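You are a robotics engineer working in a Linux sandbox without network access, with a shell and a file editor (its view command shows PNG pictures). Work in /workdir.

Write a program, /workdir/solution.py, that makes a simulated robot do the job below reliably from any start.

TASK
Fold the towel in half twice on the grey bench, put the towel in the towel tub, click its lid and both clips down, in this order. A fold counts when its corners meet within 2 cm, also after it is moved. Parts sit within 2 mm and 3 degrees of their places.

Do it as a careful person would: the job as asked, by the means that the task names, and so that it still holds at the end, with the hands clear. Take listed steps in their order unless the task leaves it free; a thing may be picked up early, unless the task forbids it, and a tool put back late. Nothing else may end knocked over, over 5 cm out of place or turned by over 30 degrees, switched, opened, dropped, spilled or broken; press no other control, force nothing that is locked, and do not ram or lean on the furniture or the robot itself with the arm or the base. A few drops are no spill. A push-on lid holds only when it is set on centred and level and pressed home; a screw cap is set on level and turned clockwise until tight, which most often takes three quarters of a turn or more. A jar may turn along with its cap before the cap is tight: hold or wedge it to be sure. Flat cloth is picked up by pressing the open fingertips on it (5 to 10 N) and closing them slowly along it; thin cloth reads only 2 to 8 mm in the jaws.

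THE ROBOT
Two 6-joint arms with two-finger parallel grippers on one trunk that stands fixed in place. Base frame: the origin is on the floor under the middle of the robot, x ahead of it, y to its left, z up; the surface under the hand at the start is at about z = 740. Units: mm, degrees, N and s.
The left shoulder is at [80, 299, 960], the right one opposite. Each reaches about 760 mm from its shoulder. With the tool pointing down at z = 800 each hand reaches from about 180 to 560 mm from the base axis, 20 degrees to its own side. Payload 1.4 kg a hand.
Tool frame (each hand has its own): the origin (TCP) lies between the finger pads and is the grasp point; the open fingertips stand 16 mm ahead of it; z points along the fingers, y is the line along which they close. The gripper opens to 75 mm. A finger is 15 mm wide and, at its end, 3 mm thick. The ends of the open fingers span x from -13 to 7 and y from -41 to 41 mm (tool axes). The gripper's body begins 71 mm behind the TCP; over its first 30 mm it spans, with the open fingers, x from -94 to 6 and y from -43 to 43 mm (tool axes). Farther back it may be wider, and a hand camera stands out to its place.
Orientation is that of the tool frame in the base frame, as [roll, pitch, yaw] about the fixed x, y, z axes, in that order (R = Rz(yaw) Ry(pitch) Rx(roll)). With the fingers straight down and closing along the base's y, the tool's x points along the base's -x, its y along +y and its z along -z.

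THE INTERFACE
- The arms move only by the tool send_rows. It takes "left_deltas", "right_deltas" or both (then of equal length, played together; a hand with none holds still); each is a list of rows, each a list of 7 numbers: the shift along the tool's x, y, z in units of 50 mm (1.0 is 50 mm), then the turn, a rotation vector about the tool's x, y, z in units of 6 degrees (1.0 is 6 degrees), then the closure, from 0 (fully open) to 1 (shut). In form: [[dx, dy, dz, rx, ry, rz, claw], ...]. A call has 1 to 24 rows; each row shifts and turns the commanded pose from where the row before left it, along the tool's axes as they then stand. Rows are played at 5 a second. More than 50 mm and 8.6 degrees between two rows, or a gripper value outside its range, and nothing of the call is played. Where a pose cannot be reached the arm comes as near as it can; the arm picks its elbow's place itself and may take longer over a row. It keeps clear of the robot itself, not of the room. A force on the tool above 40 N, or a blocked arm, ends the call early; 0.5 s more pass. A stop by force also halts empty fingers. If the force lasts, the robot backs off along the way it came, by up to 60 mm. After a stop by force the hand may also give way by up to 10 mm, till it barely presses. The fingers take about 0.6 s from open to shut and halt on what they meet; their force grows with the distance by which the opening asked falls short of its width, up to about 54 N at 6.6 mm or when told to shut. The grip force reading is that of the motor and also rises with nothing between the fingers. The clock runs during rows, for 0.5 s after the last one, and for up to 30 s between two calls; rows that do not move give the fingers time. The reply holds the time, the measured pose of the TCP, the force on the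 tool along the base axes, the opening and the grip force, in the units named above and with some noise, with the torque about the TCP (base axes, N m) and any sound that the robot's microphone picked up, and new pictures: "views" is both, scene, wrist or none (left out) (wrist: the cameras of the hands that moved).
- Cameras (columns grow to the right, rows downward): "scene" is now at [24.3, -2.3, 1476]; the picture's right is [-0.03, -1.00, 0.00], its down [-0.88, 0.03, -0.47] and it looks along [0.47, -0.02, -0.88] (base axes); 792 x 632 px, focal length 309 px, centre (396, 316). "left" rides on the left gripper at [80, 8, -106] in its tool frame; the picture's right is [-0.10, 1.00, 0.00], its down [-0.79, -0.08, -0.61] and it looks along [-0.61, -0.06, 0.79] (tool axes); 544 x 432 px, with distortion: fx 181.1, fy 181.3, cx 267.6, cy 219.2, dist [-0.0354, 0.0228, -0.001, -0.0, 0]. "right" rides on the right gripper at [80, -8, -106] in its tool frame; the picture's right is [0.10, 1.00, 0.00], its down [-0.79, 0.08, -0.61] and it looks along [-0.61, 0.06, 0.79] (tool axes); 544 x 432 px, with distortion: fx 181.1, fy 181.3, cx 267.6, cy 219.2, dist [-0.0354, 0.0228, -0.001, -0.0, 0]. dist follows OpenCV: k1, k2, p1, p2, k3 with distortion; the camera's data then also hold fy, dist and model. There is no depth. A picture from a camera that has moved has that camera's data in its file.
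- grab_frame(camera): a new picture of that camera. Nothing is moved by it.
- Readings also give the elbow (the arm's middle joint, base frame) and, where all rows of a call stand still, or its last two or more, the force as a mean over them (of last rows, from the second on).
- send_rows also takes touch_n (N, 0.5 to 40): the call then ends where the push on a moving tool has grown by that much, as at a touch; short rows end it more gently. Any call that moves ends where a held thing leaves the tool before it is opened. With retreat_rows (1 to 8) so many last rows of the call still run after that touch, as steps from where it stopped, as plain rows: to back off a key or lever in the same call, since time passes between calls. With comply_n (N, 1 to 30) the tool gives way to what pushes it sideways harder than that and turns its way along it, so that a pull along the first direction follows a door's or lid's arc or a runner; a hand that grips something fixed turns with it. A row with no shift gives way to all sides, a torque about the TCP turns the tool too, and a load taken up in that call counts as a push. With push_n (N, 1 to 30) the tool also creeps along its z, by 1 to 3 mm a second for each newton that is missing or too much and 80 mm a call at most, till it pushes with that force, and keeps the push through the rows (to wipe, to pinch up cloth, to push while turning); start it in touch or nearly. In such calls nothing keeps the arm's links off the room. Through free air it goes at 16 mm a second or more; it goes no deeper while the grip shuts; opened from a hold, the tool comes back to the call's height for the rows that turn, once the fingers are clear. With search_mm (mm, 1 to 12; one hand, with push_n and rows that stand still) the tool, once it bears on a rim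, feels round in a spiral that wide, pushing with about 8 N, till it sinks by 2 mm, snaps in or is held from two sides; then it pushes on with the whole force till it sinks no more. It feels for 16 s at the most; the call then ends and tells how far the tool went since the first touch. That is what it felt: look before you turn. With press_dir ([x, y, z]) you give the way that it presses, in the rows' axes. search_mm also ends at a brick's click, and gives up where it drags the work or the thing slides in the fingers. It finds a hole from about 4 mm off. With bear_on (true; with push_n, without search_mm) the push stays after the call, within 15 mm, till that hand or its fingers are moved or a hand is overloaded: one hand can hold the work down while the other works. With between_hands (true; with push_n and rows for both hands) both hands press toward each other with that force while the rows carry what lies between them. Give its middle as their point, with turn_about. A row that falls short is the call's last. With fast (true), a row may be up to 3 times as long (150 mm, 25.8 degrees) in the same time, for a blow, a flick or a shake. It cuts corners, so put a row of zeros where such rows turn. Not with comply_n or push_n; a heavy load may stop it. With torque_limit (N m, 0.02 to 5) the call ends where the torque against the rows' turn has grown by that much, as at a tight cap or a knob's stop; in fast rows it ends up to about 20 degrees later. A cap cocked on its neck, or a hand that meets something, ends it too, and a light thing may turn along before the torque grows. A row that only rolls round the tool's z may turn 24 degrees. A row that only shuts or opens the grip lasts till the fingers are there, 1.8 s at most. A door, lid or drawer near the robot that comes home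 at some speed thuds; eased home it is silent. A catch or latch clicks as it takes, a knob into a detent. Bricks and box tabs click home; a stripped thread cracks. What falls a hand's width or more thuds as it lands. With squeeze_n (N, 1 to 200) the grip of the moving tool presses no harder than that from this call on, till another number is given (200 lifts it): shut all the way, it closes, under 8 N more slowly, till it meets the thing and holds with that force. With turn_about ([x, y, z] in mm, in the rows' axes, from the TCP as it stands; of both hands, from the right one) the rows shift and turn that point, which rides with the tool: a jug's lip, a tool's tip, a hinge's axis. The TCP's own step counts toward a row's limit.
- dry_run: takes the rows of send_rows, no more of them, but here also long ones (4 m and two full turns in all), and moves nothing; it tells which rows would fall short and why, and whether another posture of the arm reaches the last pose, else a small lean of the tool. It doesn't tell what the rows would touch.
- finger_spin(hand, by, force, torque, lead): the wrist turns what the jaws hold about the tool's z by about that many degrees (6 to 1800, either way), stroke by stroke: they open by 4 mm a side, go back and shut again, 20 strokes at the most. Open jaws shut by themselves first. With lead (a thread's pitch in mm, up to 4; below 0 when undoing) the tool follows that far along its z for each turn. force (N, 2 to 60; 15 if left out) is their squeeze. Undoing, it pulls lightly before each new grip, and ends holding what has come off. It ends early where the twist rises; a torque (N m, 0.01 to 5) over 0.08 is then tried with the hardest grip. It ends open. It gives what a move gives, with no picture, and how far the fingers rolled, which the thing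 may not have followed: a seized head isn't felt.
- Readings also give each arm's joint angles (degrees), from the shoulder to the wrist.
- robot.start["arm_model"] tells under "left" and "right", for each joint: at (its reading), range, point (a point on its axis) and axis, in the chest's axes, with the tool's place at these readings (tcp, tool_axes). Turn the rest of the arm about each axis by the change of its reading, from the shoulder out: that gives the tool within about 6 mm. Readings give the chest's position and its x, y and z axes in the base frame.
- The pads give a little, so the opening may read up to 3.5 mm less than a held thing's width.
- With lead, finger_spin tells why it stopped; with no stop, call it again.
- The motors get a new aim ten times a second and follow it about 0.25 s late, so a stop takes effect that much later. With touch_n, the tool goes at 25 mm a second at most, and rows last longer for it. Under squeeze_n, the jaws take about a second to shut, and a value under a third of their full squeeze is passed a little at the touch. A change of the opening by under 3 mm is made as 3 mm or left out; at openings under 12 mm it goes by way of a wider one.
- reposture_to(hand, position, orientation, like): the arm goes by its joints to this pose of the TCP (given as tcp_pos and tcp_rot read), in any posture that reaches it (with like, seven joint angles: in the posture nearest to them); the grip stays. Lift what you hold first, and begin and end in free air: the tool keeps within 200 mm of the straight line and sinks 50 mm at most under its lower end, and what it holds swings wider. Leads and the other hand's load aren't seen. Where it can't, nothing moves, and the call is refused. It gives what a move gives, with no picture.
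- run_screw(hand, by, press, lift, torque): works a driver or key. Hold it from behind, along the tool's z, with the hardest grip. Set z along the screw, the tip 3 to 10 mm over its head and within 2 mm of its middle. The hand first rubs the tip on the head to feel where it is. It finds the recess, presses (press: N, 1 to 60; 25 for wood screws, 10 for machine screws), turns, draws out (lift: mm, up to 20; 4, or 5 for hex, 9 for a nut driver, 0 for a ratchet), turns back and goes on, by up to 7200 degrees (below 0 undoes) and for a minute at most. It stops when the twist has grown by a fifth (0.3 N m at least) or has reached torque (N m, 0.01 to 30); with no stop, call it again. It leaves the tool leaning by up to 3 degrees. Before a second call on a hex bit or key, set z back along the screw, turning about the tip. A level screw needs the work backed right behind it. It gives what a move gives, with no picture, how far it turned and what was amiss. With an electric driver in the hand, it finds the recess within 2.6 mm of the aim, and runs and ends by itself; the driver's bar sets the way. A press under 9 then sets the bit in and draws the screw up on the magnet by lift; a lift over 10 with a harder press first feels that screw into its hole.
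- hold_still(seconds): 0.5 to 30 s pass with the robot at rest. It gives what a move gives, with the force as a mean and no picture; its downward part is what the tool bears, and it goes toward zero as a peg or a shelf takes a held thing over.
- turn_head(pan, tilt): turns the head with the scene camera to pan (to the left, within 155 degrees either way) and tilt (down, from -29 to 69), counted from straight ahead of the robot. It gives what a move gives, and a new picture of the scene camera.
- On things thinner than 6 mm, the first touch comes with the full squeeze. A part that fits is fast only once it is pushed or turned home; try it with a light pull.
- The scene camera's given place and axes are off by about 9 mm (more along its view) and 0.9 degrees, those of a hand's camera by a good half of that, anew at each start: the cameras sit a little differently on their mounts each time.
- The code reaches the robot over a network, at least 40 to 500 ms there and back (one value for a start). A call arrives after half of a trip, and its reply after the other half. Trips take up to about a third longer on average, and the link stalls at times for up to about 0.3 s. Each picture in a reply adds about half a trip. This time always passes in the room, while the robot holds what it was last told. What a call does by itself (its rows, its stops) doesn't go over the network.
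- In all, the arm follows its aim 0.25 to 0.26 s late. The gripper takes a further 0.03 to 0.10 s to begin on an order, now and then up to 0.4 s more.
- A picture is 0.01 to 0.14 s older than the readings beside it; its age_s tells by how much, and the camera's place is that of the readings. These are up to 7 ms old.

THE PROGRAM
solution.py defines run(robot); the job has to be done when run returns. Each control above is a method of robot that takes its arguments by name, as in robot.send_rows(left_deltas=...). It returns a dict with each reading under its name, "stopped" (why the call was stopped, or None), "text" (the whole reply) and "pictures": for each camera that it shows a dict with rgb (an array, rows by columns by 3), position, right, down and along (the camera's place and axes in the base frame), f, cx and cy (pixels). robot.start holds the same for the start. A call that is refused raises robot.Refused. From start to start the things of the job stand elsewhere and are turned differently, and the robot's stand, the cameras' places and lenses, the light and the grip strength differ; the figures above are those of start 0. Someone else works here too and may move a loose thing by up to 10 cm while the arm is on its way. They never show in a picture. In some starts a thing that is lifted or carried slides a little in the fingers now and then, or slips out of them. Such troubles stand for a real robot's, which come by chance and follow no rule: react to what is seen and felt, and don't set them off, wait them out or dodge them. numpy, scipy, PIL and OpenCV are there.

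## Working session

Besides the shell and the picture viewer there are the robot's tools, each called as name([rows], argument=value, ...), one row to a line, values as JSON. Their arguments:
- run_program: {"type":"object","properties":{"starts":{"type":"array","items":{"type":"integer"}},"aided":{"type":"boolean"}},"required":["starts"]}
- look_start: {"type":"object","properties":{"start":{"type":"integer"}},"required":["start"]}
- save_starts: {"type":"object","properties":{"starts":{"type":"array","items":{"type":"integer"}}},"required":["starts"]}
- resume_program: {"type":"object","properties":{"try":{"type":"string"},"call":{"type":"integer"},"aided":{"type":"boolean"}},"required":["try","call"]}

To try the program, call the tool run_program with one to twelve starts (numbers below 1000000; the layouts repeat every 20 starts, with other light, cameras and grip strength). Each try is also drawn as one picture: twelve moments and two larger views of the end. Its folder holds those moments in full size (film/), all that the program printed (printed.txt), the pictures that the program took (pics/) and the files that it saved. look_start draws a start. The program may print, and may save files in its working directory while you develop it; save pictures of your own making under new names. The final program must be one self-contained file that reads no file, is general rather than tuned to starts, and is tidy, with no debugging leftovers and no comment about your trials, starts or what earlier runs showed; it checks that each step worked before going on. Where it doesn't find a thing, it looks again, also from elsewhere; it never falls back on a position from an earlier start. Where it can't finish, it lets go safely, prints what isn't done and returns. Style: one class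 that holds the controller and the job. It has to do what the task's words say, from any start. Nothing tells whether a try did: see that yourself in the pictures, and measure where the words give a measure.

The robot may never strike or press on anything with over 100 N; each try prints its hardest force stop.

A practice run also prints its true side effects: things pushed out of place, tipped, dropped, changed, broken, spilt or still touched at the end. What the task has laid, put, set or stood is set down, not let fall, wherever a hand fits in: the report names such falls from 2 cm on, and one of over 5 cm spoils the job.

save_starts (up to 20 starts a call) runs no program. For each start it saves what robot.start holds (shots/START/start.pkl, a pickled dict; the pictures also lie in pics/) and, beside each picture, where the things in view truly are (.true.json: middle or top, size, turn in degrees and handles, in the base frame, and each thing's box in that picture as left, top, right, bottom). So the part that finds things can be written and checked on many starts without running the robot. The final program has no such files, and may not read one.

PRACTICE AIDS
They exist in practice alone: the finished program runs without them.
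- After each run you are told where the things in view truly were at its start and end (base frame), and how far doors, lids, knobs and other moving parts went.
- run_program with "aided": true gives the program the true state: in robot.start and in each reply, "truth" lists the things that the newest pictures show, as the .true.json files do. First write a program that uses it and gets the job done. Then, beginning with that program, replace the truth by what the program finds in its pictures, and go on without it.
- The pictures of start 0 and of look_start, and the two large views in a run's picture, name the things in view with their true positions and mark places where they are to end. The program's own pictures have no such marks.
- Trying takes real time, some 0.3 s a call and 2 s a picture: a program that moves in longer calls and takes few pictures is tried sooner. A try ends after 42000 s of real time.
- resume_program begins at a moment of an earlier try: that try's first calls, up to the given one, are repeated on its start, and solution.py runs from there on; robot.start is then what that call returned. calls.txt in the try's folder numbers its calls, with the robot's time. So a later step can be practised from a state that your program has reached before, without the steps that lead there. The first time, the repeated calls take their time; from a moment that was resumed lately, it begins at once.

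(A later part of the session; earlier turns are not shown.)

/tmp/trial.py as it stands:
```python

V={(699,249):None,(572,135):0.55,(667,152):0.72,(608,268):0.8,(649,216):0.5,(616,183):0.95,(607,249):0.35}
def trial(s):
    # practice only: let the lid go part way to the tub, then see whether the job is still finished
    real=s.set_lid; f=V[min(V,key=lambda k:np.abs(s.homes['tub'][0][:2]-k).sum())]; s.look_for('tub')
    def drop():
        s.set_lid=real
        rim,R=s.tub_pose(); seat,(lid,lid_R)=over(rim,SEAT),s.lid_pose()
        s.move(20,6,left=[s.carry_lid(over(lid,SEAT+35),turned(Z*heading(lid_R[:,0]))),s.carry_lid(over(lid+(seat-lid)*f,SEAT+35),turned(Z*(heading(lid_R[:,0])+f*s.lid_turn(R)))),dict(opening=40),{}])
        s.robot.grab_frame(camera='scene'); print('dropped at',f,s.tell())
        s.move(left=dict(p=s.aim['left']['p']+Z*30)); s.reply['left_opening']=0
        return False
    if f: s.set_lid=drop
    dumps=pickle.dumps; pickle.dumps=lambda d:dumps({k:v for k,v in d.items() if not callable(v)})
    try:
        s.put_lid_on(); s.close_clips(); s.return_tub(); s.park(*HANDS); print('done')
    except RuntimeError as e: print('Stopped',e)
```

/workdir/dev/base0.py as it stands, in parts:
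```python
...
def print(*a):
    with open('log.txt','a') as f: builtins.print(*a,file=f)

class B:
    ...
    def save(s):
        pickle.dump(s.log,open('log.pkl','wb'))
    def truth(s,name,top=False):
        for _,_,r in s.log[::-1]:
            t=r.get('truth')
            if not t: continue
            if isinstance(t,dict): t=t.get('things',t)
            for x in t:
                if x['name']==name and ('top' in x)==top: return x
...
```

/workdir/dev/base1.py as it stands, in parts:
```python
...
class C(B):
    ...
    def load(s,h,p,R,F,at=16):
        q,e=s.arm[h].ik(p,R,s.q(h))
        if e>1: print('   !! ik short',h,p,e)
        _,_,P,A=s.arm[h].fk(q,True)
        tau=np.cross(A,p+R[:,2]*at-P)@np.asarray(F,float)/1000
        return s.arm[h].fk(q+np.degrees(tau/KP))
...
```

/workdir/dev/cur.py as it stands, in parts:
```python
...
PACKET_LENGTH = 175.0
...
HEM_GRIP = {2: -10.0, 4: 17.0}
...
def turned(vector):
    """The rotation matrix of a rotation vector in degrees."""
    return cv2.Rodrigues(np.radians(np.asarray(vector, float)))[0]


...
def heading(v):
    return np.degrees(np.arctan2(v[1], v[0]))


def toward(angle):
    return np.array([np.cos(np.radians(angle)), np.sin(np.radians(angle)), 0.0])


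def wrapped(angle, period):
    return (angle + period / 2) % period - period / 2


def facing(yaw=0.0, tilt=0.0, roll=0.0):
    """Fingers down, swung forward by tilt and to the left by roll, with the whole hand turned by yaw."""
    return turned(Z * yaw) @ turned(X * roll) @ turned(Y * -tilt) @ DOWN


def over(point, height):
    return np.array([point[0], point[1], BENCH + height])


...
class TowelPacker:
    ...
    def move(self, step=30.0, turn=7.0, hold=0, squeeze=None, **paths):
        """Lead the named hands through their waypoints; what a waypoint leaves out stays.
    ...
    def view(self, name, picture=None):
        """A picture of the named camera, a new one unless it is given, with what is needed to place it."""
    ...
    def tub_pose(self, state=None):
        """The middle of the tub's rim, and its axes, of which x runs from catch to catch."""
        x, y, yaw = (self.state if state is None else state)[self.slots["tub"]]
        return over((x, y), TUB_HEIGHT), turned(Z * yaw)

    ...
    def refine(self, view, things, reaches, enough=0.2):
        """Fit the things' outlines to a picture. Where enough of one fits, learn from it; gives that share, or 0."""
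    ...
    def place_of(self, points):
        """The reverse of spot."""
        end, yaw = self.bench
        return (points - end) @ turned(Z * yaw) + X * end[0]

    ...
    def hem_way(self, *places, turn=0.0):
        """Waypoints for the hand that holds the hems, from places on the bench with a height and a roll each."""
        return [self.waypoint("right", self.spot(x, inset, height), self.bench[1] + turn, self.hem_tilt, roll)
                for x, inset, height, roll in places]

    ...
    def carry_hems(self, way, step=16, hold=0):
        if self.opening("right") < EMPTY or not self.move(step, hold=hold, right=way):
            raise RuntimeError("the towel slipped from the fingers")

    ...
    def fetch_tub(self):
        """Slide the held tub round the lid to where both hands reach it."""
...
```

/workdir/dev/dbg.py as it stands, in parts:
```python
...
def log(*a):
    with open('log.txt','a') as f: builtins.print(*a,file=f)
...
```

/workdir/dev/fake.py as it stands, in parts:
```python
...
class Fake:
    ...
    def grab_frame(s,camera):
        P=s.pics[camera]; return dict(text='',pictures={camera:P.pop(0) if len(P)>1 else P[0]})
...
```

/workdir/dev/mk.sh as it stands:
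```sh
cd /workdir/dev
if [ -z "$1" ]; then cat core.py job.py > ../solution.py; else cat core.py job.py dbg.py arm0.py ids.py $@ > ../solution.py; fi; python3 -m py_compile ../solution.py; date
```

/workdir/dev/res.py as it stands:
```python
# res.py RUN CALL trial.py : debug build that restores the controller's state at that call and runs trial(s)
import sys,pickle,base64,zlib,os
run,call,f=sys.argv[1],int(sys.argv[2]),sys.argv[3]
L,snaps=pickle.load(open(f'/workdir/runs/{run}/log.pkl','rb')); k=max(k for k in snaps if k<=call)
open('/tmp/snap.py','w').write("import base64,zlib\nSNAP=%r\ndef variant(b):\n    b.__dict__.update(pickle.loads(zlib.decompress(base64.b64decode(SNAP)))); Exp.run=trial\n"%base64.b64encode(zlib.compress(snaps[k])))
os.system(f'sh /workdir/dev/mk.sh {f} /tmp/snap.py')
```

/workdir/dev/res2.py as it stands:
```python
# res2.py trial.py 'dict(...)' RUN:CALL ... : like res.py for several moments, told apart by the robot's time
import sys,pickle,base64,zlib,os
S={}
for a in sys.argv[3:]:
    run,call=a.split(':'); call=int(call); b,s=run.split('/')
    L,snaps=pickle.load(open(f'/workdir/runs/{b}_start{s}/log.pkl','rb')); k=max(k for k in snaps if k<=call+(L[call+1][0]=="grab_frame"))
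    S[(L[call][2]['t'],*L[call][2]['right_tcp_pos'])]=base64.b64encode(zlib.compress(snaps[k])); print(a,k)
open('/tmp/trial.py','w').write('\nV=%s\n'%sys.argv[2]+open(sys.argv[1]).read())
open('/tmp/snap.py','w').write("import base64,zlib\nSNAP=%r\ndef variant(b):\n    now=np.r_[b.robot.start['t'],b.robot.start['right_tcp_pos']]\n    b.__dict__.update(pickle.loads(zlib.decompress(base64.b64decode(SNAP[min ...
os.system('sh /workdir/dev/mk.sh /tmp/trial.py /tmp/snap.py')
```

View /workdir/pics/z.png

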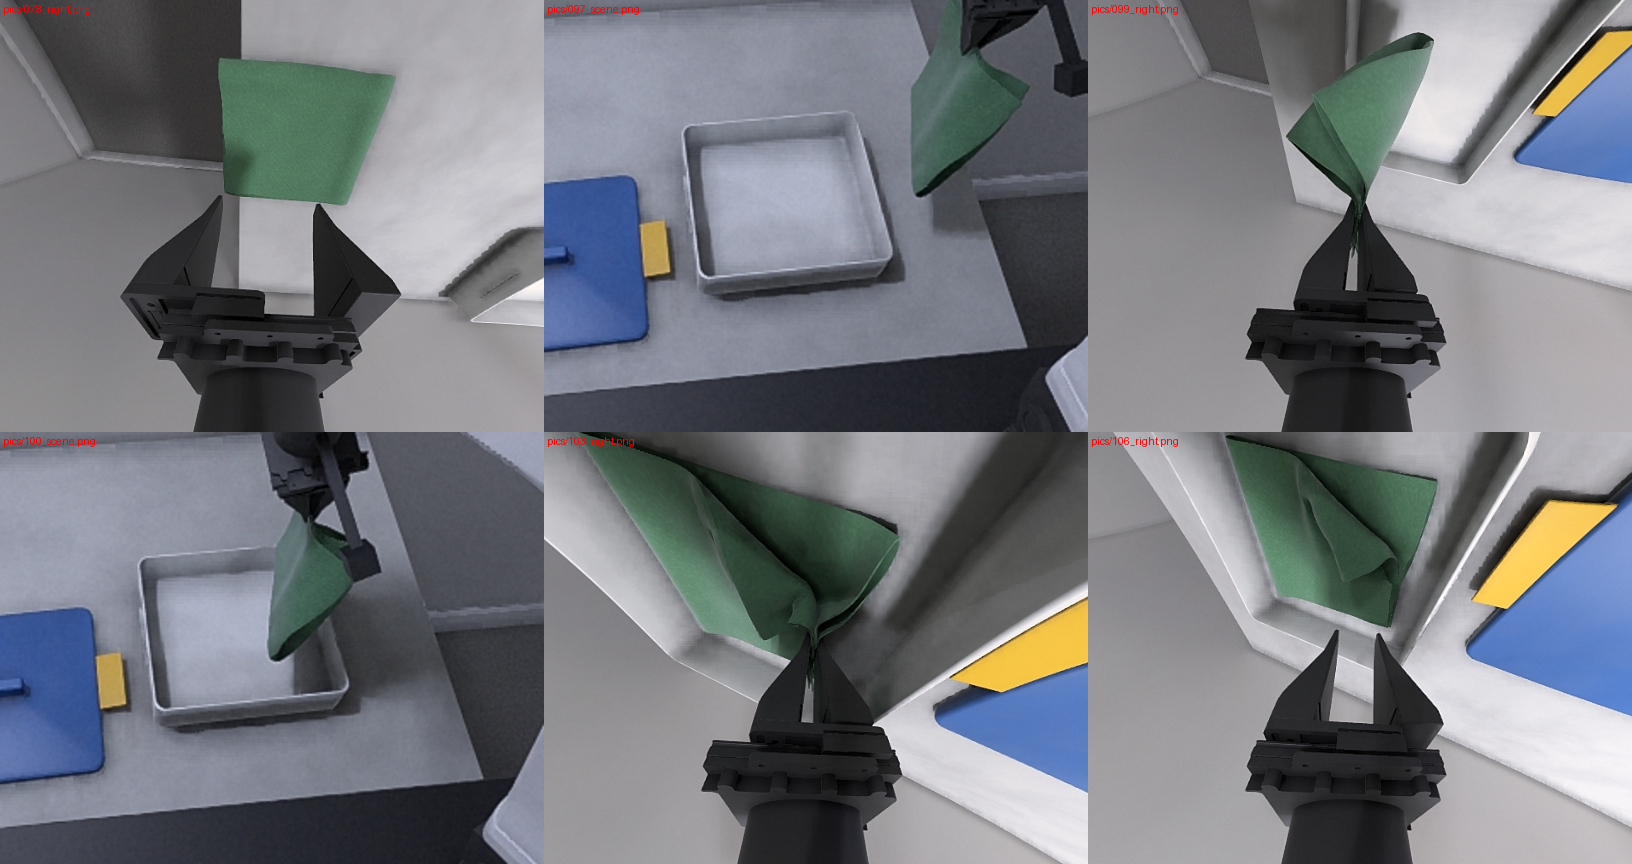

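```bash
cd /workdir/dev; cat > hg.py <<'E'
import sys,glob,re,pickle,numpy as np
from PIL import Image,ImageDraw
from multiprocessing import Pool
def one(d):
    if not glob.glob(d+'/log.pkl'): return
    L,snaps=pickle.load(open(d+'/log.pkl','rb')); txt=open(d+'/log.txt').read()
    I=[int(m) for m in re.findall(r'#(\d+) t\d+ r\d+ lay_packet ',txt)]
    if len(I)<3: return
    out=Image.new('RGB',(290,150))
    for k,(i,box) in enumerate(((I[-3],(150,10,390,260)),(I[-2],(110,0,400,270)))):
        out.paste(Image.fromarray(L[i][2]['pictures']['right']['rgb']).crop(box).resize((140+10*k,150),Image.BICUBIC),(k*140,0))
    ImageDraw.Draw(out).text((2,2),d.split('start')[1],fill='red'); return out
if __name__=='__main__':
    ims=[r for r in Pool(6).map(one,[d for b in sys.argv[1:] for d in sorted(glob.glob(f'/workdir/runs/{b}_start*'))]) if r]
    W=Image.new('RGB',(294*6,152*((len(ims)+5)//6)))
    for i,im in enumerate(ims): W.paste(im,(i%6*294,i//6*152))
    W.save('/workdir/pics/z.png')
E
python3 hg.py 094 100 101 105
```

```text
(no output)
```

View /workdir/pics/z.png

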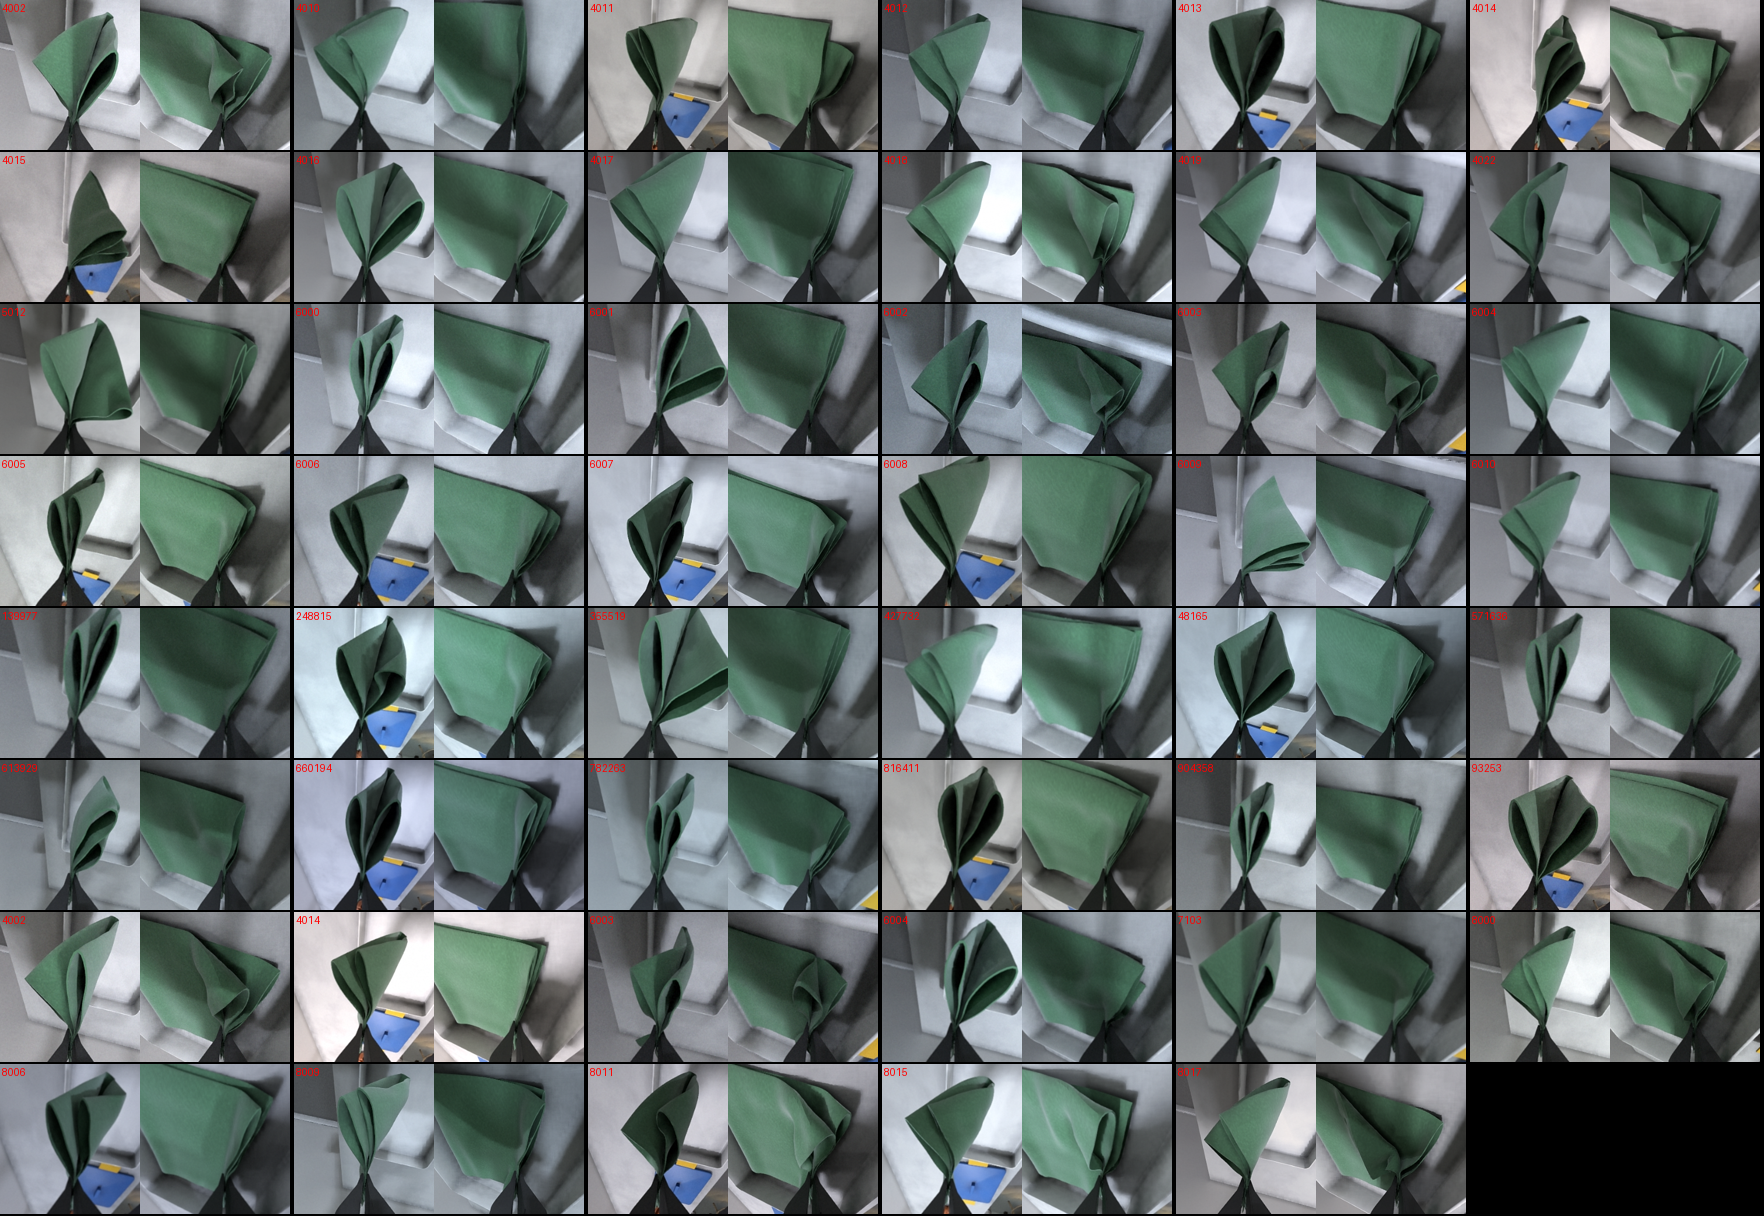

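```bash
cd /workdir/dev; grep -l "def trial" *.py | xargs ls -lt | head -8; f=$(grep -l "def trial" *.py | xargs grep -l "lay_packet" | xargs ls -t | head -1); echo $f; cat $f; for s in 8017 8000 8011 8015 4002 427732; do echo $s; grep -n "take_hems" ../runs/105_start$s/log.txt | tail -3 | cut -c1-90; done; grep -n "def facing" -A5 core.py
```

```text
-rw-r--r-- 1 agent agent  974 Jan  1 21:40 t_x1.py
-rw-r--r-- 1 agent agent  916 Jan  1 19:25 t_w2.py
-rw-r--r-- 1 agent agent  338 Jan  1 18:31 t_w1.py
-rw-r--r-- 1 agent agent  190 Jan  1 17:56 t_v4.py
-rw-r--r-- 1 agent agent  320 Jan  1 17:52 t_v3.py
-rw-r--r-- 1 agent agent 1444 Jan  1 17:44 t_v2.py
-rw-r--r-- 1 agent agent  904 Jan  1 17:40 t_v1.py
-rw-r--r-- 1 agent agent 1579 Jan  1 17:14 w1.py
hg.py
import sys,glob,re,pickle,numpy as np
from PIL import Image,ImageDraw
from multiprocessing import Pool
def one(d):
    if not glob.glob(d+'/log.pkl'): return
    L,snaps=pickle.load(open(d+'/log.pkl','rb')); txt=open(d+'/log.txt').read()
    I=[int(m) for m in re.findall(r'#(\d+) t\d+ r\d+ lay_packet ',txt)]
    if len(I)<3: return
    out=Image.new('RGB',(290,150))
    for k,(i,box) in enumerate(((I[-3],(150,10,390,260)),(I[-2],(110,0,400,270)))):
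        out.paste(Image.fromarray(L[i][2]['pictures']['right']['rgb']).crop(box).resize((140+10*k,150),Image.BICUBIC),(k*140,0))
    ImageDraw.Draw(out).text((2,2),d.split('start')[1],fill='red'); return out
if __name__=='__main__':
    ims=[r for r in Pool(6).map(one,[d for b in sys.argv[1:] for d in sorted(glob.glob(f'/workdir/runs/{b}_start*'))]) if r]
    W=Image.new('RGB',(294*6,152*((len(ims)+5)//6)))
    for i,im in enumerate(ims): W.paste(im,(i%6*294,i//6*152))
    W.save('/workdir/pics/z.png')
8017
84:#68 t148 r438 take_hems  r(430 -411 6.8) e7 o4.9 | d 4 5 5 9 x9 c0(498 -421 756) c3(499
85:#69 t149 r445 take_hems  r(430 -409 22.7) e3 o4.9 | d 4 6 6 10 x10 c0(497 -418 774) c3(
86:    take_hems (430 (16.7 18.6 0.75))
8000
66:#55 t151 r404 take_hems  r(432 -308 7.6) e6 o5.2 | d 4 6 2 7 x6 c0(482 -320 750) c3(484
67:#56 t152 r412 take_hems  r(432 -307 24.5) e2 o5.0 | d 6 6 3 9 x8 c0(480 -319 766) c3(48
68:    take_hems (431 (18.0 15.2 1.6))
8011
92:#75 t180 r508 take_hems  r(415 -353 6.6) e7 o5.2 | d 5 6 2 7 x7 c0(462 -372 746) c3(462
93:#76 t182 r515 take_hems  r(417 -352 25.1) e2 o4.7 | d 7 6 5 11 x12 c0(464 -371 768) c3(
94:    take_hems (419 (14.1 20.3 0.56))
8015
89:#71 t166 r431 take_hems  r(469 -369 7.9) e9 o4.8 | d 5 8 6 17 x13 c0(520 -368 749) c3(5
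90:#72 t168 r438 take_hems  r(468 -365 23.0) e3 o4.4 | d 5 8 14 23 x20 c0(518 -361 771) c3
91:    take_hems (466 (19.8 9.6 1.9))
4002
69:#57 t128 r362 take_hems  r(425 -395 8.9) e8 o4.8 | d 4 7 4 8 x8 c0(475 -422 756) c3(475
70:#58 t129 r369 take_hems  r(424 -394 24.8) e1 o4.7 | d 4 6 4 8 x7 c0(474 -420 774) c3(47
71:    take_hems (424 (18.5 17.6 2.9))
427732
108:#87 t197 r586 take_hems  r(429 -318 4.0) e4 o4.8 | d 5 4 7 10 x10 c0(497 -321 757) c3(
109:#88 t198 r592 take_hems  r(428 -315 19.6) e6 o4.7 | d 5 4 10 12 x13 c0(495 -316 774) c
110:    take_hems (428 (18.1 17.1 -2.0))
103:def facing(yaw=0.0, tilt=0.0, roll=0.0):
104-    """Fingers down, swung forward by tilt and to the left by roll, with the whole hand turned by yaw."""
105-    return turned(Z * yaw) @ turned(X * roll) @ turned(Y * -tilt) @ DOWN
106-
107-
108-def over(point, height):
```

```bash
cd /workdir/dev; for f in t_x1.py t_w2.py t_v2.py t_v1.py w1.py; do echo "== $f"; cat $f; done; grep -l "def trial" *.py | xargs grep -l "take_packet\|lay_packet\|at(" | xargs ls -lt | head -20
```

```text
== t_x1.py
def trial(s):
    # practice only: let the lid go part way to the tub, then see whether the job is still finished
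    real=s.set_lid; f=V[min(V,key=lambda k:np.abs(s.homes['tub'][0][:2]-k).sum())]; s.look_for('tub')
    def drop():
        s.set_lid=real
        rim,R=s.tub_pose(); seat,(lid,lid_R)=over(rim,SEAT),s.lid_pose()
        s.move(20,6,left=[s.carry_lid(over(lid,SEAT+35),turned(Z*heading(lid_R[:,0]))),s.carry_lid(over(lid+(seat-lid)*f,SEAT+35),turned(Z*(heading(lid_R[:,0])+f*s.lid_turn(R)))),dict(opening=40),{}])
        s.robot.grab_frame(camera='scene'); print('dropped at',f,s.tell())
        s.move(left=dict(p=s.aim['left']['p']+Z*30)); s.reply['left_opening']=0
        return False
    if f: s.set_lid=drop
    dumps=pickle.dumps; pickle.dumps=lambda d:dumps({k:v for k,v in d.items() if not callable(v)})
    try:
        s.put_lid_on(); s.close_clips(); s.return_tub(); s.park(*HANDS); print('done')
    except RuntimeError as e: print('Stopped',e)
== t_w2.py
def trial(s):
    # the rest of the first fold from the moment after the first pinch
    def tell(tag):
        s.robot.grab_frame(camera='left'); s.robot.grab_frame(camera='right'); t=s.robot.truth['towel']; c=np.array(t['own_corners'])
        print(tag,'d %.0f %.0f'%(np.linalg.norm(c[0]-c[1]),np.linalg.norm(c[2]-c[3])),'right',short(c[0]-c[1]),'left',short(c[3]-c[2]),'len %.0f %.0f'%(np.linalg.norm(c[0]-c[3]),np.linalg.norm(c[2]-c[1])),'top',t['top_z'])
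    s.approach_towel=s.draw_near=lambda:0; s.slack={'left':0,'right':0}
    real=s.press_midline,s.pinch
    def once(*h): s.press_midline=real[0]
    def skip(*h): s.pinch=real[1]
    s.press_midline,s.pinch=once,skip
    dumps=pickle.dumps; pickle.dumps=lambda d:dumps({k:v for k,v in d.items() if not callable(v)})
    s.first_fold(); tell('folded')
    print(*re.findall(r'see_pinch (\(\w+ \(.*\) \d\.\d\))|(drag_towel).* d ',open('log.txt').read()))
== t_v2.py
def trial(s):
    def tell(tag):
        s.robot.grab_frame(camera='left'); s.robot.grab_frame(camera='right'); t=s.robot.truth['towel']; c=np.array(t['own_corners'])
        print(tag,'d %.0f %.0f'%(np.linalg.norm(c[0]-c[1]),np.linalg.norm(c[2]-c[3])),'right',short(c[0]-c[1]),'left',short(c[3]-c[2]),'len %.0f %.0f'%(np.linalg.norm(c[0]-c[3]),np.linalg.norm(c[2]-c[1])),'top',t['top_z'])
    notch={h:s.see_pinch(h)[2] for h in HANDS}; tilts={h:V['tilt']*(notch[h]>15) for h in HANDS}; print(short(notch))
    tips = {hand: s.place_of(s.pose(hand)[0]) for hand in HANDS}
    insets = {"right": PINCH_INSET + 4 - OVERHANG[2]}
    insets["left"] = insets["right"] + np.linalg.norm(tips["left"] - tips["right"])
    start = s.near_limit()
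    def at(hand, x, height, inset=None):
        p = s.spot(x, insets[hand] if inset is None else inset, height)
        return s.waypoint(hand, p, s.bench[1] - 90 * SIDE[hand], tilts[hand])
    s.move(20, hold=1, **{hand: [dict(force=NO_FORCE), at(hand, x, 90, inset), at(hand, x - 25, 150, inset),
                                    at(hand, start, 155)] for hand, (x, inset, _) in tips.items()}); tell('hang')
    s.move(14, **{hand: [at(hand, start + x, height) for x, height in ((15, 133), (65, 108), (163, 10), (173, 8))] for hand in HANDS}); tell('laid')
    s.move(15, hold=1, **{hand: [dict(opening=30), {}, at(hand, start + 203, 14), at(hand, start + 203, 60)] for hand in HANDS}); tell('free')
== t_v1.py
def trial(s):
    def tell(tag):
        s.robot.grab_frame(camera='left'); s.robot.grab_frame(camera='scene'); t=s.robot.truth['towel']; c=np.array(t['own_corners'])
        print(tag,len(s.robot.log)-2,'d %.0f %.0f'%(np.linalg.norm(c[0]-c[1]),np.linalg.norm(c[2]-c[3])),short(c[2]),short(c[3]),s.opening('left'),s.opening('right'))
    tips = {hand: s.place_of(s.pose(hand)[0]) for hand in HANDS}
    def at(hand, x, height, inset, tilt=0):
        return dict(p=s.spot(x, inset, height), R=facing(s.bench[1] - 90 * SIDE[hand],tilt),force=NO_FORCE)
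    for h in (25,60,100,165):
        s.move(20,hold=1,**{hand:[dict(force=NO_FORCE),at(hand,x,h,i)] for hand,(x,i,_) in tips.items()}); tell(h)
    for pull,tilt in ((5,0),(10,0),(0,0),(0,25),(0,-25),(0,0)):
        s.move(20,hold=2,**{hand:at(hand,x,165,i+pull*(hand=='left'),tilt*(hand=='left')) for hand,(x,i,_) in tips.items()}); tell((pull,tilt))
== w1.py
INS={'left':39.,'right':39.}
def pinch_place(s,hand):
    middle=s.sides[hand].mean(0); inward=heading(np.mean(list(s.sides.values()),(0,1))-middle)
    return over(middle+toward(inward)*INS[hand],1),inward
def trials(s):
    rng=np.random.default_rng(int(s.robot.start['pictures']['scene']['f']*100)); s.survey(); s.approach_towel(); s.draw_near()
    rolls=dict(left=-0.6,right=0.0)
    def dd():
        c=np.array(s.robot.truth['towel']['own_corners']); return {'left':np.linalg.norm(c[3]-c[2]),'right':np.linalg.norm(c[0]-c[1])}
    for n in range(10):
        if time.time()-s.t0>1300: break
        for _ in range(3):
            side=max(HANDS,key=s.slack)
            if s.slack(side)>9: s.smooth(side); s.see_sides(**rolls)
        for h in HANDS: INS[h]=float(rng.choice([17,24,31,39]))
        L=s.press_midline(*HANDS); d0=dd(); s.pinch(*HANDS); i0=len(s.robot.log)
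        r={h:s.see_pinch(h) for h in HANDS}; o={h:s.opening(h) for h in HANDS}; d1=dd(); wide=int(rng.choice([42,54]))
        s.move(**{h:[dict(p=s.aim[h]['p']+Z*0.6*(1-k%2),opening=w) for k,w in enumerate(np.arange(6,wide+1,6))]+[{}] for h in HANDS})
        s.release(*HANDS,opening=wide,lift=50); INS.update(left=39,right=39); s.see_sides(**rolls)
        for h in HANDS: log('TRIAL',n,i0,h,s.ins[h] if 0 else '%.0f'%s.used[h],wide,'%.0f %.0f %.0f'%(d0[h],d1[h],dd()[h]),'%.0f %.0f %.1f %.1f %.1f'%(L[h],*r[h],o[h]))
def press_midline(s,*h):
    s.used=dict(INS); return TowelPacker.press_midline(s,*h)
def variant(b): Exp.run=trials; Exp.pinch_place=pinch_place; Exp.press_midline=press_midline
-rw-r--r-- 1 agent agent 1444 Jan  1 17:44 t_v2.py
-rw-r--r-- 1 agent agent  904 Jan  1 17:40 t_v1.py
-rw-r--r-- 1 agent agent 1579 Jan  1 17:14 w1.py
-rw-r--r-- 1 agent agent 1352 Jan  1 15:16 t_l1.py
```

```bash
cd /workdir/dev; cat t_l1.py; cat hang.py | head -30; for f in job_0[5-9]*.py; do echo $f; grep -A6 "def take_packet" $f | grep -A2 "hem_way"; done 2>/dev/null | head -60
```

```text
from scipy.spatial.distance import pdist
def trial(s):
    def at(along, height, roll=0):
        rim, R = s.tub_pose()
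        yaw = wrapped(heading(R[:, 1]) - 45, 180) + 45
        p = over(rim + toward(yaw - 90) * along + toward(yaw) * (HEM_GRIP[4] - 5), height)
        choices = [facing(yaw, s.hem_tilt, -angle) for angle in np.arange(roll, roll+50, 5)]
        k=next((k for k,R in enumerate(choices) if s.reaches("right", p, R)), -1)
        if k: print('reach',along,height,roll,k)
        return dict(p=p, R=choices[max(k,0)])
    def tell(tag):
        s.robot.grab_frame(camera='right'); t=s.robot.truth['towel']; rim,R=s.tub_pose(); F=turned(Z*(wrapped(heading(R[:, 1]) - 45, 180) + 45)); o=over(rim,0)
        c=(np.array(t['own_corners'])-o)@F; print(tag,'tip',short((s.pose('right')[0]-o)@F),'x',short(c[:,0]),'y',short(c[:,1]),'z',short(c[:,2]),'top %d'%(t['top_z']-740),'out %.1f spread %.0f'%((c[0]+c[1]-c[2]-c[3])[1]/2,pdist(c).max()))
    s.refine(s.view("scene"), ("tub",), (3, 2, 1.5), 0.35)
    drape, end = s.drape, 105 - s.drape
    for part in eval(V['path'],dict(d=drape,e=end)):
        s.carry_hems([at(*w) for w in part],14); tell('held')
    s.move(12, right=[dict(opening=16), dict(opening=30), {}, at(end - 8, 30, 20), at(end - 14, 60, 20), at(end - 14, 100, 20)]); tell('free')
    s.robot.grab_frame(camera='scene')
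import sys,glob,json,os,numpy as np
def hanging(run):
    """the right camera's pictures while the strip's end hangs, and the ones that follow"""
    fs=sorted(glob.glob(run+'/pics/*_right.png'))
    for k,f in enumerate(fs):
        j=json.load(open(f[:-4]+'.json'))
        if k>3 and j['position'][2]>740+165+70 and j['position'][1]<-60:
            nxt=[json.load(open(g[:-4]+'.json')) for g in fs[k+1:k+2]]
            if nxt and nxt[0]['position'][2]<740+150 and abs(nxt[0]['right'][2])>0.15: return fs[k:k+5]
    return None
if __name__=='__main__':
    from PIL import Image,ImageDraw
    idx=int(sys.argv[1]); box=tuple(map(int,sys.argv[2].split(','))); sc=float(sys.argv[3]); cols=int(sys.argv[4])
    ims=[]
    for b in sys.argv[5:]:
        for run in sorted(glob.glob(f'/workdir/runs/{b}*')):
            h=hanging(run)
            if not h or len(h)<=idx: print('none',run); continue
            im=Image.open(h[idx]).convert('RGB').crop(box); im=im.resize((int(im.width*sc),int(im.height*sc)),Image.BICUBIC)
            ImageDraw.Draw(im).text((2,2),os.path.basename(run).replace('_start','/')+' '+os.path.basename(h[idx])[:3],fill='red'); ims.append(im)
    w,h=ims[0].size; W=Image.new('RGB',(w*cols,h*((len(ims)+cols-1)//cols)))
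    for i,im in enumerate(ims): W.paste(im,(i%cols*w,i//cols*h))
    W.save('/workdir/pics/z.png'); print(len(ims),W.size)
job_052.py
        self.carry_hems(self.hem_way((x, 22, 80, 25), (x, 90, 155, 0), (x, 120, self.drape + 30, 0), (x, 90, self.drape + 85, 0)))

    def lay_packet(self):
job_053.py
        self.carry_hems(self.hem_way((x, 22, 80, 25), (x, 90, 155, 0), (x, 120, self.drape + 30, 0), (x, 90, self.drape + 85, 0)))

    def look_past_packet(self):
job_063.py
        self.carry_hems(self.hem_way((x, 22, 80, 25), (x, 90, 155, 0), (x, 120, self.drape + 30, 0), (x, 90, self.drape + 85, 0)))

    def look_past_packet(self):
job_074.py
        self.carry_hems(self.hem_way((x, 22, 80, 25), (x, 90, 155, 0), (x, 120, self.drape + 30, 0), (x, 90, self.drape + 85, 0)))

    def look_past_packet(self):
job_077.py
        self.carry_hems(self.hem_way((x, 22, 80, 25), (x, 90, 155, 0), (x, 120, self.drape + 30, 0), (x, 90, self.drape + 85, 0)))

    def look_past_packet(self):
job_078.py
        self.carry_hems(self.hem_way((x, 22, 80, 25), (x, 90, 155, 0), (x, 120, self.drape + 30, 0), (x, 90, self.drape + 85, 0)))

    def look_past_packet(self):
job_081.py
        self.carry_hems(self.hem_way((x, 22, 80, 25), (x, 90, 155, 0),
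                                     (x, 120, self.drape + 30, 0), (x, 90, self.drape + 85, 0)))

job_093.py
        self.carry_hems(self.hem_way((x, 22, 80, 25), (x, 90, 155, 0),
                                     (x, 120, self.drape + 30, 0), (x, 90, self.drape + 85, 0)))

job_094.py
        self.carry_hems(self.hem_way((x, 22, 80, 25), (x, 90, 155, 0),
                                     (x, 120, self.drape + 30, 0), (x, 90, self.drape + 85, 0)))
```

```bash
cd /workdir/dev; cat > t_y1.py <<'E'

from scipy.spatial.distance import pdist
def trial(s):
    def at(along, height, lean):
        rim, R = s.tub_pose()
        yaw = wrapped(heading(R[:, 1]) - 45, 180) + 45
        p = over(rim + toward(yaw - 90) * along + toward(yaw) * (HEM_GRIP[4] - 5), height)
        return dict(p=p, R=facing(yaw, s.hem_tilt, -lean))
    def tell(tag):
        s.robot.grab_frame(camera='right'); t=s.robot.truth['towel']; rim,R=s.tub_pose(); F=turned(Z*(wrapped(heading(R[:, 1]) - 45, 180) + 45)); o=over(rim,0)
        c=(np.array(t['own_corners'])-o)@F; print(tag,'top %d'%(t['top_z']-740),'side %.1f out %.1f spread %.0f'%(*(c[0]+c[1]-c[2]-c[3])[:2]/2,pdist(c).max()),'tub',s.robot.truth['towel tub'].get('centre'))
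    x=s.place_of(s.aim['right']['p'])[0]
    s.drape = d = PACKET_LENGTH - V['depth'][min(V['depth'],key=lambda t:abs(t-s.robot.start['t']))]; e=105-d
    env=dict(d=d,e=e,x=x,at=at)
    for part in eval(V['lift'],env): s.carry_hems(s.hem_way(*part)); s.robot.grab_frame(camera='right')
    s.fetch_tub()
    s.move(22, 6, hold=2, right=at(55, d + 85, 12)); s.refine(s.view("scene"), ("tub",), (3, 2, 1.5), 0.35); s.robot.grab_frame(camera='right')
    s.carry_hems([at(*w) for w in eval(V['path'],env)],14); tell('held')
    s.move(12, right=eval(V['free'],env)); tell('free')
E
cat > ty.py <<'E'
import sys,glob
from PIL import Image,ImageDraw
rows=[]
for b in sys.argv[1:]:
    d=glob.glob(f'/workdir/runs/{b}_start*')[0]; fs=[f for f in sorted(glob.glob(d+'/pics/*_right.png')) if '/000_' not in f][-6:]
    rows.append([(d[14:],Image.open(f).convert('RGB').crop((110,0,420,270)).resize((279,243),Image.BICUBIC)) for f in fs])
W=Image.new('RGB',(280*max(map(len,rows)),244*len(rows)))
for j,r in enumerate(rows):
    for i,(n,im) in enumerate(r): ImageDraw.Draw(im).text((2,2),n,fill='red'); W.paste(im,(i*280,j*244))
W.save('/workdir/pics/z.png')
E
cat > ty.sh <<'E'
# ty.sh lift
P="[(56,d+42,36),(92,d+18,45),(90,d+6,45),(35,d-30,44),(e+40,80,37),(e+11,40,34),(e+4,24,28),(e,13,20)]"
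F="[dict(opening=16),dict(at(e,13,13),opening=22),dict(opening=30),{},at(e-8,30,15),at(e-14,60,20),at(e-14,100,20)]"
python3 res2.py t_y1.py "dict(depth={149:18.6,152:15.2,182:20.3,129:17.6,168:9.6,198:17.1},lift='$1',path='${2:-$P}',free='${3:-$F}')" 105/8017:69 105/8000:56 105/8011:76 105/4002:58 105/8015:72 105/427732:88
E
sh ty.sh "[[(x,22,80,10)],[(x,90,155,-25),(x,120,d+30,-35),(x,90,d+85,-35)],[(x,90,d+85,0)]]"; sed -n '67,70p' ../runs/105_start8017/calls.txt
```

```text
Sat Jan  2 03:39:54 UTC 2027
105/8017:69 69
105/8000:56 56
105/8011:76 76
105/4002:58 58
105/8015:72 72
105/427732:88 88
67 145.4 s send_rows
68 148.2 s send_rows
69 149.2 s send_rows
70 153.3 s send_rows
```

resume_program(try="105_start8017", call=69, aided=true)

```text
start 8017: the program ran to its end; ended at 184 s after 21 calls; force stops 0; side effects: none; picture: runs/106_start8017/film.png
truly, at the start (base frame, mm): towel middle [428.0, -167.0, 742.0], its own corners [[268.0, -328.0, 743.0], [547.0, -357.0, 741.0], [594.0, -9.0, 741.0], [301.0, 23.0, 741.0]], 94% lying open; grey bench top [469.0, 250.0, 740.0], turned -90.0 degrees; towel tub top [607.0, 186.0, 744.0], turned -84.0 degrees; towel tub middle [607.0, 186.0, 769.0], turned -84.0 degrees; blue tub lid middle [346.0, 156.0, 758.0], turned -89.0 degrees; crumpled t-shirt middle [372.0, 445.0, 770.0], its own corners (two of the hem, then the upper outer ends) [[295.0, 465.0, 742.0], [361.0, 416.0, 744.0], [360.0, 359.0, 741.0], [317.0, 534.0, 741.0]], the middle of its top edge [471.0, 420.0, 749.0], 18% lying open; left tub clip middle [343.0, 288.0, 754.0], turned to 99.9 degrees (shut 0.0, open 100.0); right tub clip middle [349.0, 23.0, 754.0], turned to 99.9 degrees (shut 0.0, open 100.0); folded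 orange t-shirt middle [372.0, 735.0, 771.0], turned -89.0 degrees; folded orange t-shirt middle [381.0, 728.0, 750.0], turned -91.0 degrees
truly, at the end (base frame, mm): towel middle [393.0, -143.0, 747.0], its own corners [[457.0, -52.0, 750.0], [456.0, -53.0, 745.0], [454.0, -56.0, 753.0], [459.0, -54.0, 751.0]], 26% lying open; grey bench top [469.0, 250.0, 740.0], turned -90.0 degrees; towel tub top [392.0, -132.0, 744.0], turned -89.0 degrees; towel tub middle [392.0, -132.0, 769.0], turned -89.0 degrees; blue tub lid middle [346.0, 156.0, 758.0], turned -89.0 degrees; right tub clip middle [349.0, 23.0, 754.0], turned to 99.9 degrees (shut 0.0, open 100.0); crumpled t-shirt middle [372.0, 445.0, 770.0], its own corners (two of the hem, then the upper outer ends) [[295.0, 465.0, 742.0], [361.0, 416.0, 744.0], [360.0, 359.0, 741.0], [317.0, 534.0, 741.0]], the middle of its top edge [471.0, 420.0, 749.0], 18% lying open; folded orange t-shirt middle [372.0, 735.0, 771.0], turned -89.0 degrees; folded orange t-shirt middle [381.0, 728.0, 750.0], turned -91.0 degrees; left tub clip middle [343.0, 288.0, 754.0], turned to 99.9 degrees (shut 0.0, open 100.0)
truly, parts that move: left tub clip turns from 0 (shut) to 100 (open) degrees: 99.9 at the start, 99.9 to 99.9 on the way, 99.9 at the end; right tub clip turns from 0 (shut) to 100 (open) degrees: 99.9 at the start, 99.9 to 99.9 on the way, 99.9 at the end
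held top 35 side -1.5 out 7.5 spread 13 tub [392.0, -135.0, 769.0]
free top 20 side -0.0 out 2.5 spread 9 tub [392.0, -132.0, 769.0]
```

resume_program(try="105_start4002", call=58, aided=true)

```text
start 4002: the program ran to its end; ended at 163 s after 21 calls; force stops 0; side effects: none; picture: runs/107_start4002/film.png
truly, at the start (base frame, mm): towel middle [339.0, -205.0, 742.0], its own corners [[197.0, -382.0, 743.0], [477.0, -381.0, 741.0], [488.0, -30.0, 741.0], [193.0, -29.0, 741.0]], 95% lying open; grey bench top [419.0, 250.0, 740.0], turned -90.0 degrees; towel tub top [569.0, 120.0, 744.0], turned 92.0 degrees; towel tub middle [569.0, 120.0, 769.0], turned 92.0 degrees; blue tub lid middle [284.0, 181.0, 758.0], turned -87.0 degrees; crumpled t-shirt middle [322.0, 445.0, 770.0], its own corners (two of the hem, then the upper outer ends) [[245.0, 465.0, 742.0], [311.0, 416.0, 744.0], [310.0, 359.0, 741.0], [267.0, 534.0, 741.0]], the middle of its top edge [421.0, 420.0, 749.0], 18% lying open; left tub clip middle [278.0, 313.0, 754.0], turned to 99.9 degrees (shut 0.0, open 100.0); right tub clip middle [290.0, 49.0, 754.0], turned to 99.9 degrees (shut 0.0, open 100.0); folded orange t-shirt middle [322.0, 735.0, 771.0], turned -89.0 degrees; folded orange t-shirt middle [331.0, 728.0, 750.0], turned -91.0 degrees
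truly, at the end (base frame, mm): towel middle [377.0, -114.0, 748.0], its own corners [[441.0, -21.0, 749.0], [441.0, -23.0, 745.0], [434.0, -27.0, 752.0], [440.0, -26.0, 751.0]], 26% lying open; grey bench top [419.0, 250.0, 740.0], turned -90.0 degrees; towel tub top [379.0, -109.0, 744.0], turned 91.0 degrees; towel tub middle [379.0, -109.0, 769.0], turned 91.0 degrees; blue tub lid middle [284.0, 181.0, 758.0], turned -87.0 degrees; right tub clip middle [290.0, 49.0, 754.0], turned to 99.9 degrees (shut 0.0, open 100.0); crumpled t-shirt middle [322.0, 445.0, 770.0], its own corners (two of the hem, then the upper outer ends) [[245.0, 465.0, 742.0], [311.0, 416.0, 744.0], [310.0, 359.0, 741.0], [267.0, 534.0, 741.0]], the middle of its top edge [421.0, 420.0, 749.0], 18% lying open; folded orange t-shirt middle [322.0, 735.0, 771.0], turned -89.0 degrees; folded orange t-shirt middle [331.0, 728.0, 750.0], turned -91.0 degrees; left tub clip middle [278.0, 313.0, 754.0], turned to 99.9 degrees (shut 0.0, open 100.0)
truly, parts that move: left tub clip turns from 0 (shut) to 100 (open) degrees: 99.9 at the start, 99.9 to 99.9 on the way, 99.9 at the end; right tub clip turns from 0 (shut) to 100 (open) degrees: 99.9 at the start, 99.9 to 99.9 on the way, 99.9 at the end
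held top 39 side 1.8 out 8.4 spread 16 tub [379.0, -110.0, 769.0]
free top 22 side 4.2 out 4.4 spread 11 tub [379.0, -109.0, 769.0]
```

```bash
cd /workdir/dev; python3 ty.py 106 107
```

```text
(no output)
```

View /workdir/pics/z.png

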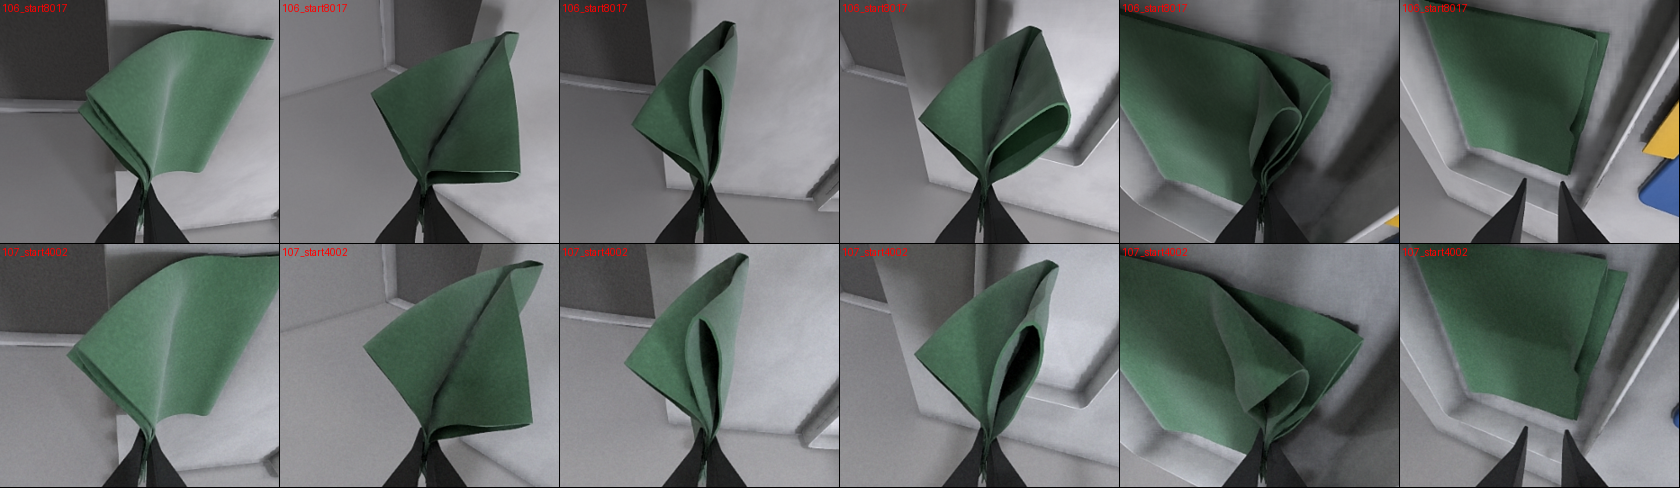

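```bash
cd /workdir/dev; sed -i 's/\[-6:\]/[-7:]/; s/(279,243)/(248,216)/; s/280\*/250*/; s/244\*/218*/; s/i\*280,j\*244/i*250,j*218/' ty.py; sh ty.sh "[[(x,0,27,5)],[(x,14,70,-25)],[(x,60,130,-35),(x,110,d+30,-35),(x,90,d+85,-35)],[(x,90,d+85,0)]]" | head -1
```

```text
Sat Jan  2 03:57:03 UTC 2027Exception ignored on flushing sys.stdout:
BrokenPipeError: [Errno 32] Broken pipe
```

resume_program(try="105_start8017", call=69, aided=true)

```text
start 8017: the program ran to its end; ended at 186 s after 23 calls; force stops 0; side effects: none; picture: runs/108_start8017/film.png
truly, at the start (base frame, mm): towel middle [428.0, -167.0, 742.0], its own corners [[268.0, -328.0, 743.0], [547.0, -357.0, 741.0], [594.0, -9.0, 741.0], [301.0, 23.0, 741.0]], 94% lying open; grey bench top [469.0, 250.0, 740.0], turned -90.0 degrees; towel tub top [607.0, 186.0, 744.0], turned -84.0 degrees; towel tub middle [607.0, 186.0, 769.0], turned -84.0 degrees; blue tub lid middle [346.0, 156.0, 758.0], turned -89.0 degrees; crumpled t-shirt middle [372.0, 445.0, 770.0], its own corners (two of the hem, then the upper outer ends) [[295.0, 465.0, 742.0], [361.0, 416.0, 744.0], [360.0, 359.0, 741.0], [317.0, 534.0, 741.0]], the middle of its top edge [471.0, 420.0, 749.0], 18% lying open; left tub clip middle [343.0, 288.0, 754.0], turned to 99.9 degrees (shut 0.0, open 100.0); right tub clip middle [349.0, 23.0, 754.0], turned to 99.9 degrees (shut 0.0, open 100.0); folded orange t-shirt middle [372.0, 735.0, 771.0], turned -89.0 degrees; folded orange t-shirt middle [381.0, 728.0, 750.0], turned -91.0 degrees
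truly, at the end (base frame, mm): towel middle [391.0, -145.0, 747.0], its own corners [[455.0, -54.0, 750.0], [454.0, -55.0, 745.0], [452.0, -59.0, 753.0], [457.0, -57.0, 751.0]], 26% lying open; grey bench top [469.0, 250.0, 740.0], turned -90.0 degrees; towel tub top [391.0, -134.0, 744.0], turned -89.0 degrees; towel tub middle [391.0, -134.0, 769.0], turned -89.0 degrees; blue tub lid middle [346.0, 156.0, 758.0], turned -89.0 degrees; right tub clip middle [349.0, 23.0, 754.0], turned to 99.9 degrees (shut 0.0, open 100.0); crumpled t-shirt middle [372.0, 445.0, 770.0], its own corners (two of the hem, then the upper outer ends) [[295.0, 465.0, 742.0], [361.0, 416.0, 744.0], [360.0, 359.0, 741.0], [317.0, 534.0, 741.0]], the middle of its top edge [471.0, 420.0, 749.0], 18% lying open; folded orange t-shirt middle [372.0, 735.0, 771.0], turned -89.0 degrees; folded orange t-shirt middle [381.0, 728.0, 750.0], turned -91.0 degrees; left tub clip middle [343.0, 288.0, 754.0], turned to 99.9 degrees (shut 0.0, open 100.0)
truly, parts that move: left tub clip turns from 0 (shut) to 100 (open) degrees: 99.9 at the start, 99.9 to 99.9 on the way, 99.9 at the end; right tub clip turns from 0 (shut) to 100 (open) degrees: 99.9 at the start, 99.9 to 99.9 on the way, 99.9 at the end
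held top 34 side -1.0 out 7.5 spread 11 tub [391.0, -136.0, 769.0]
free top 20 side -0.0 out 3.5 spread 9 tub [391.0, -134.0, 769.0]
```

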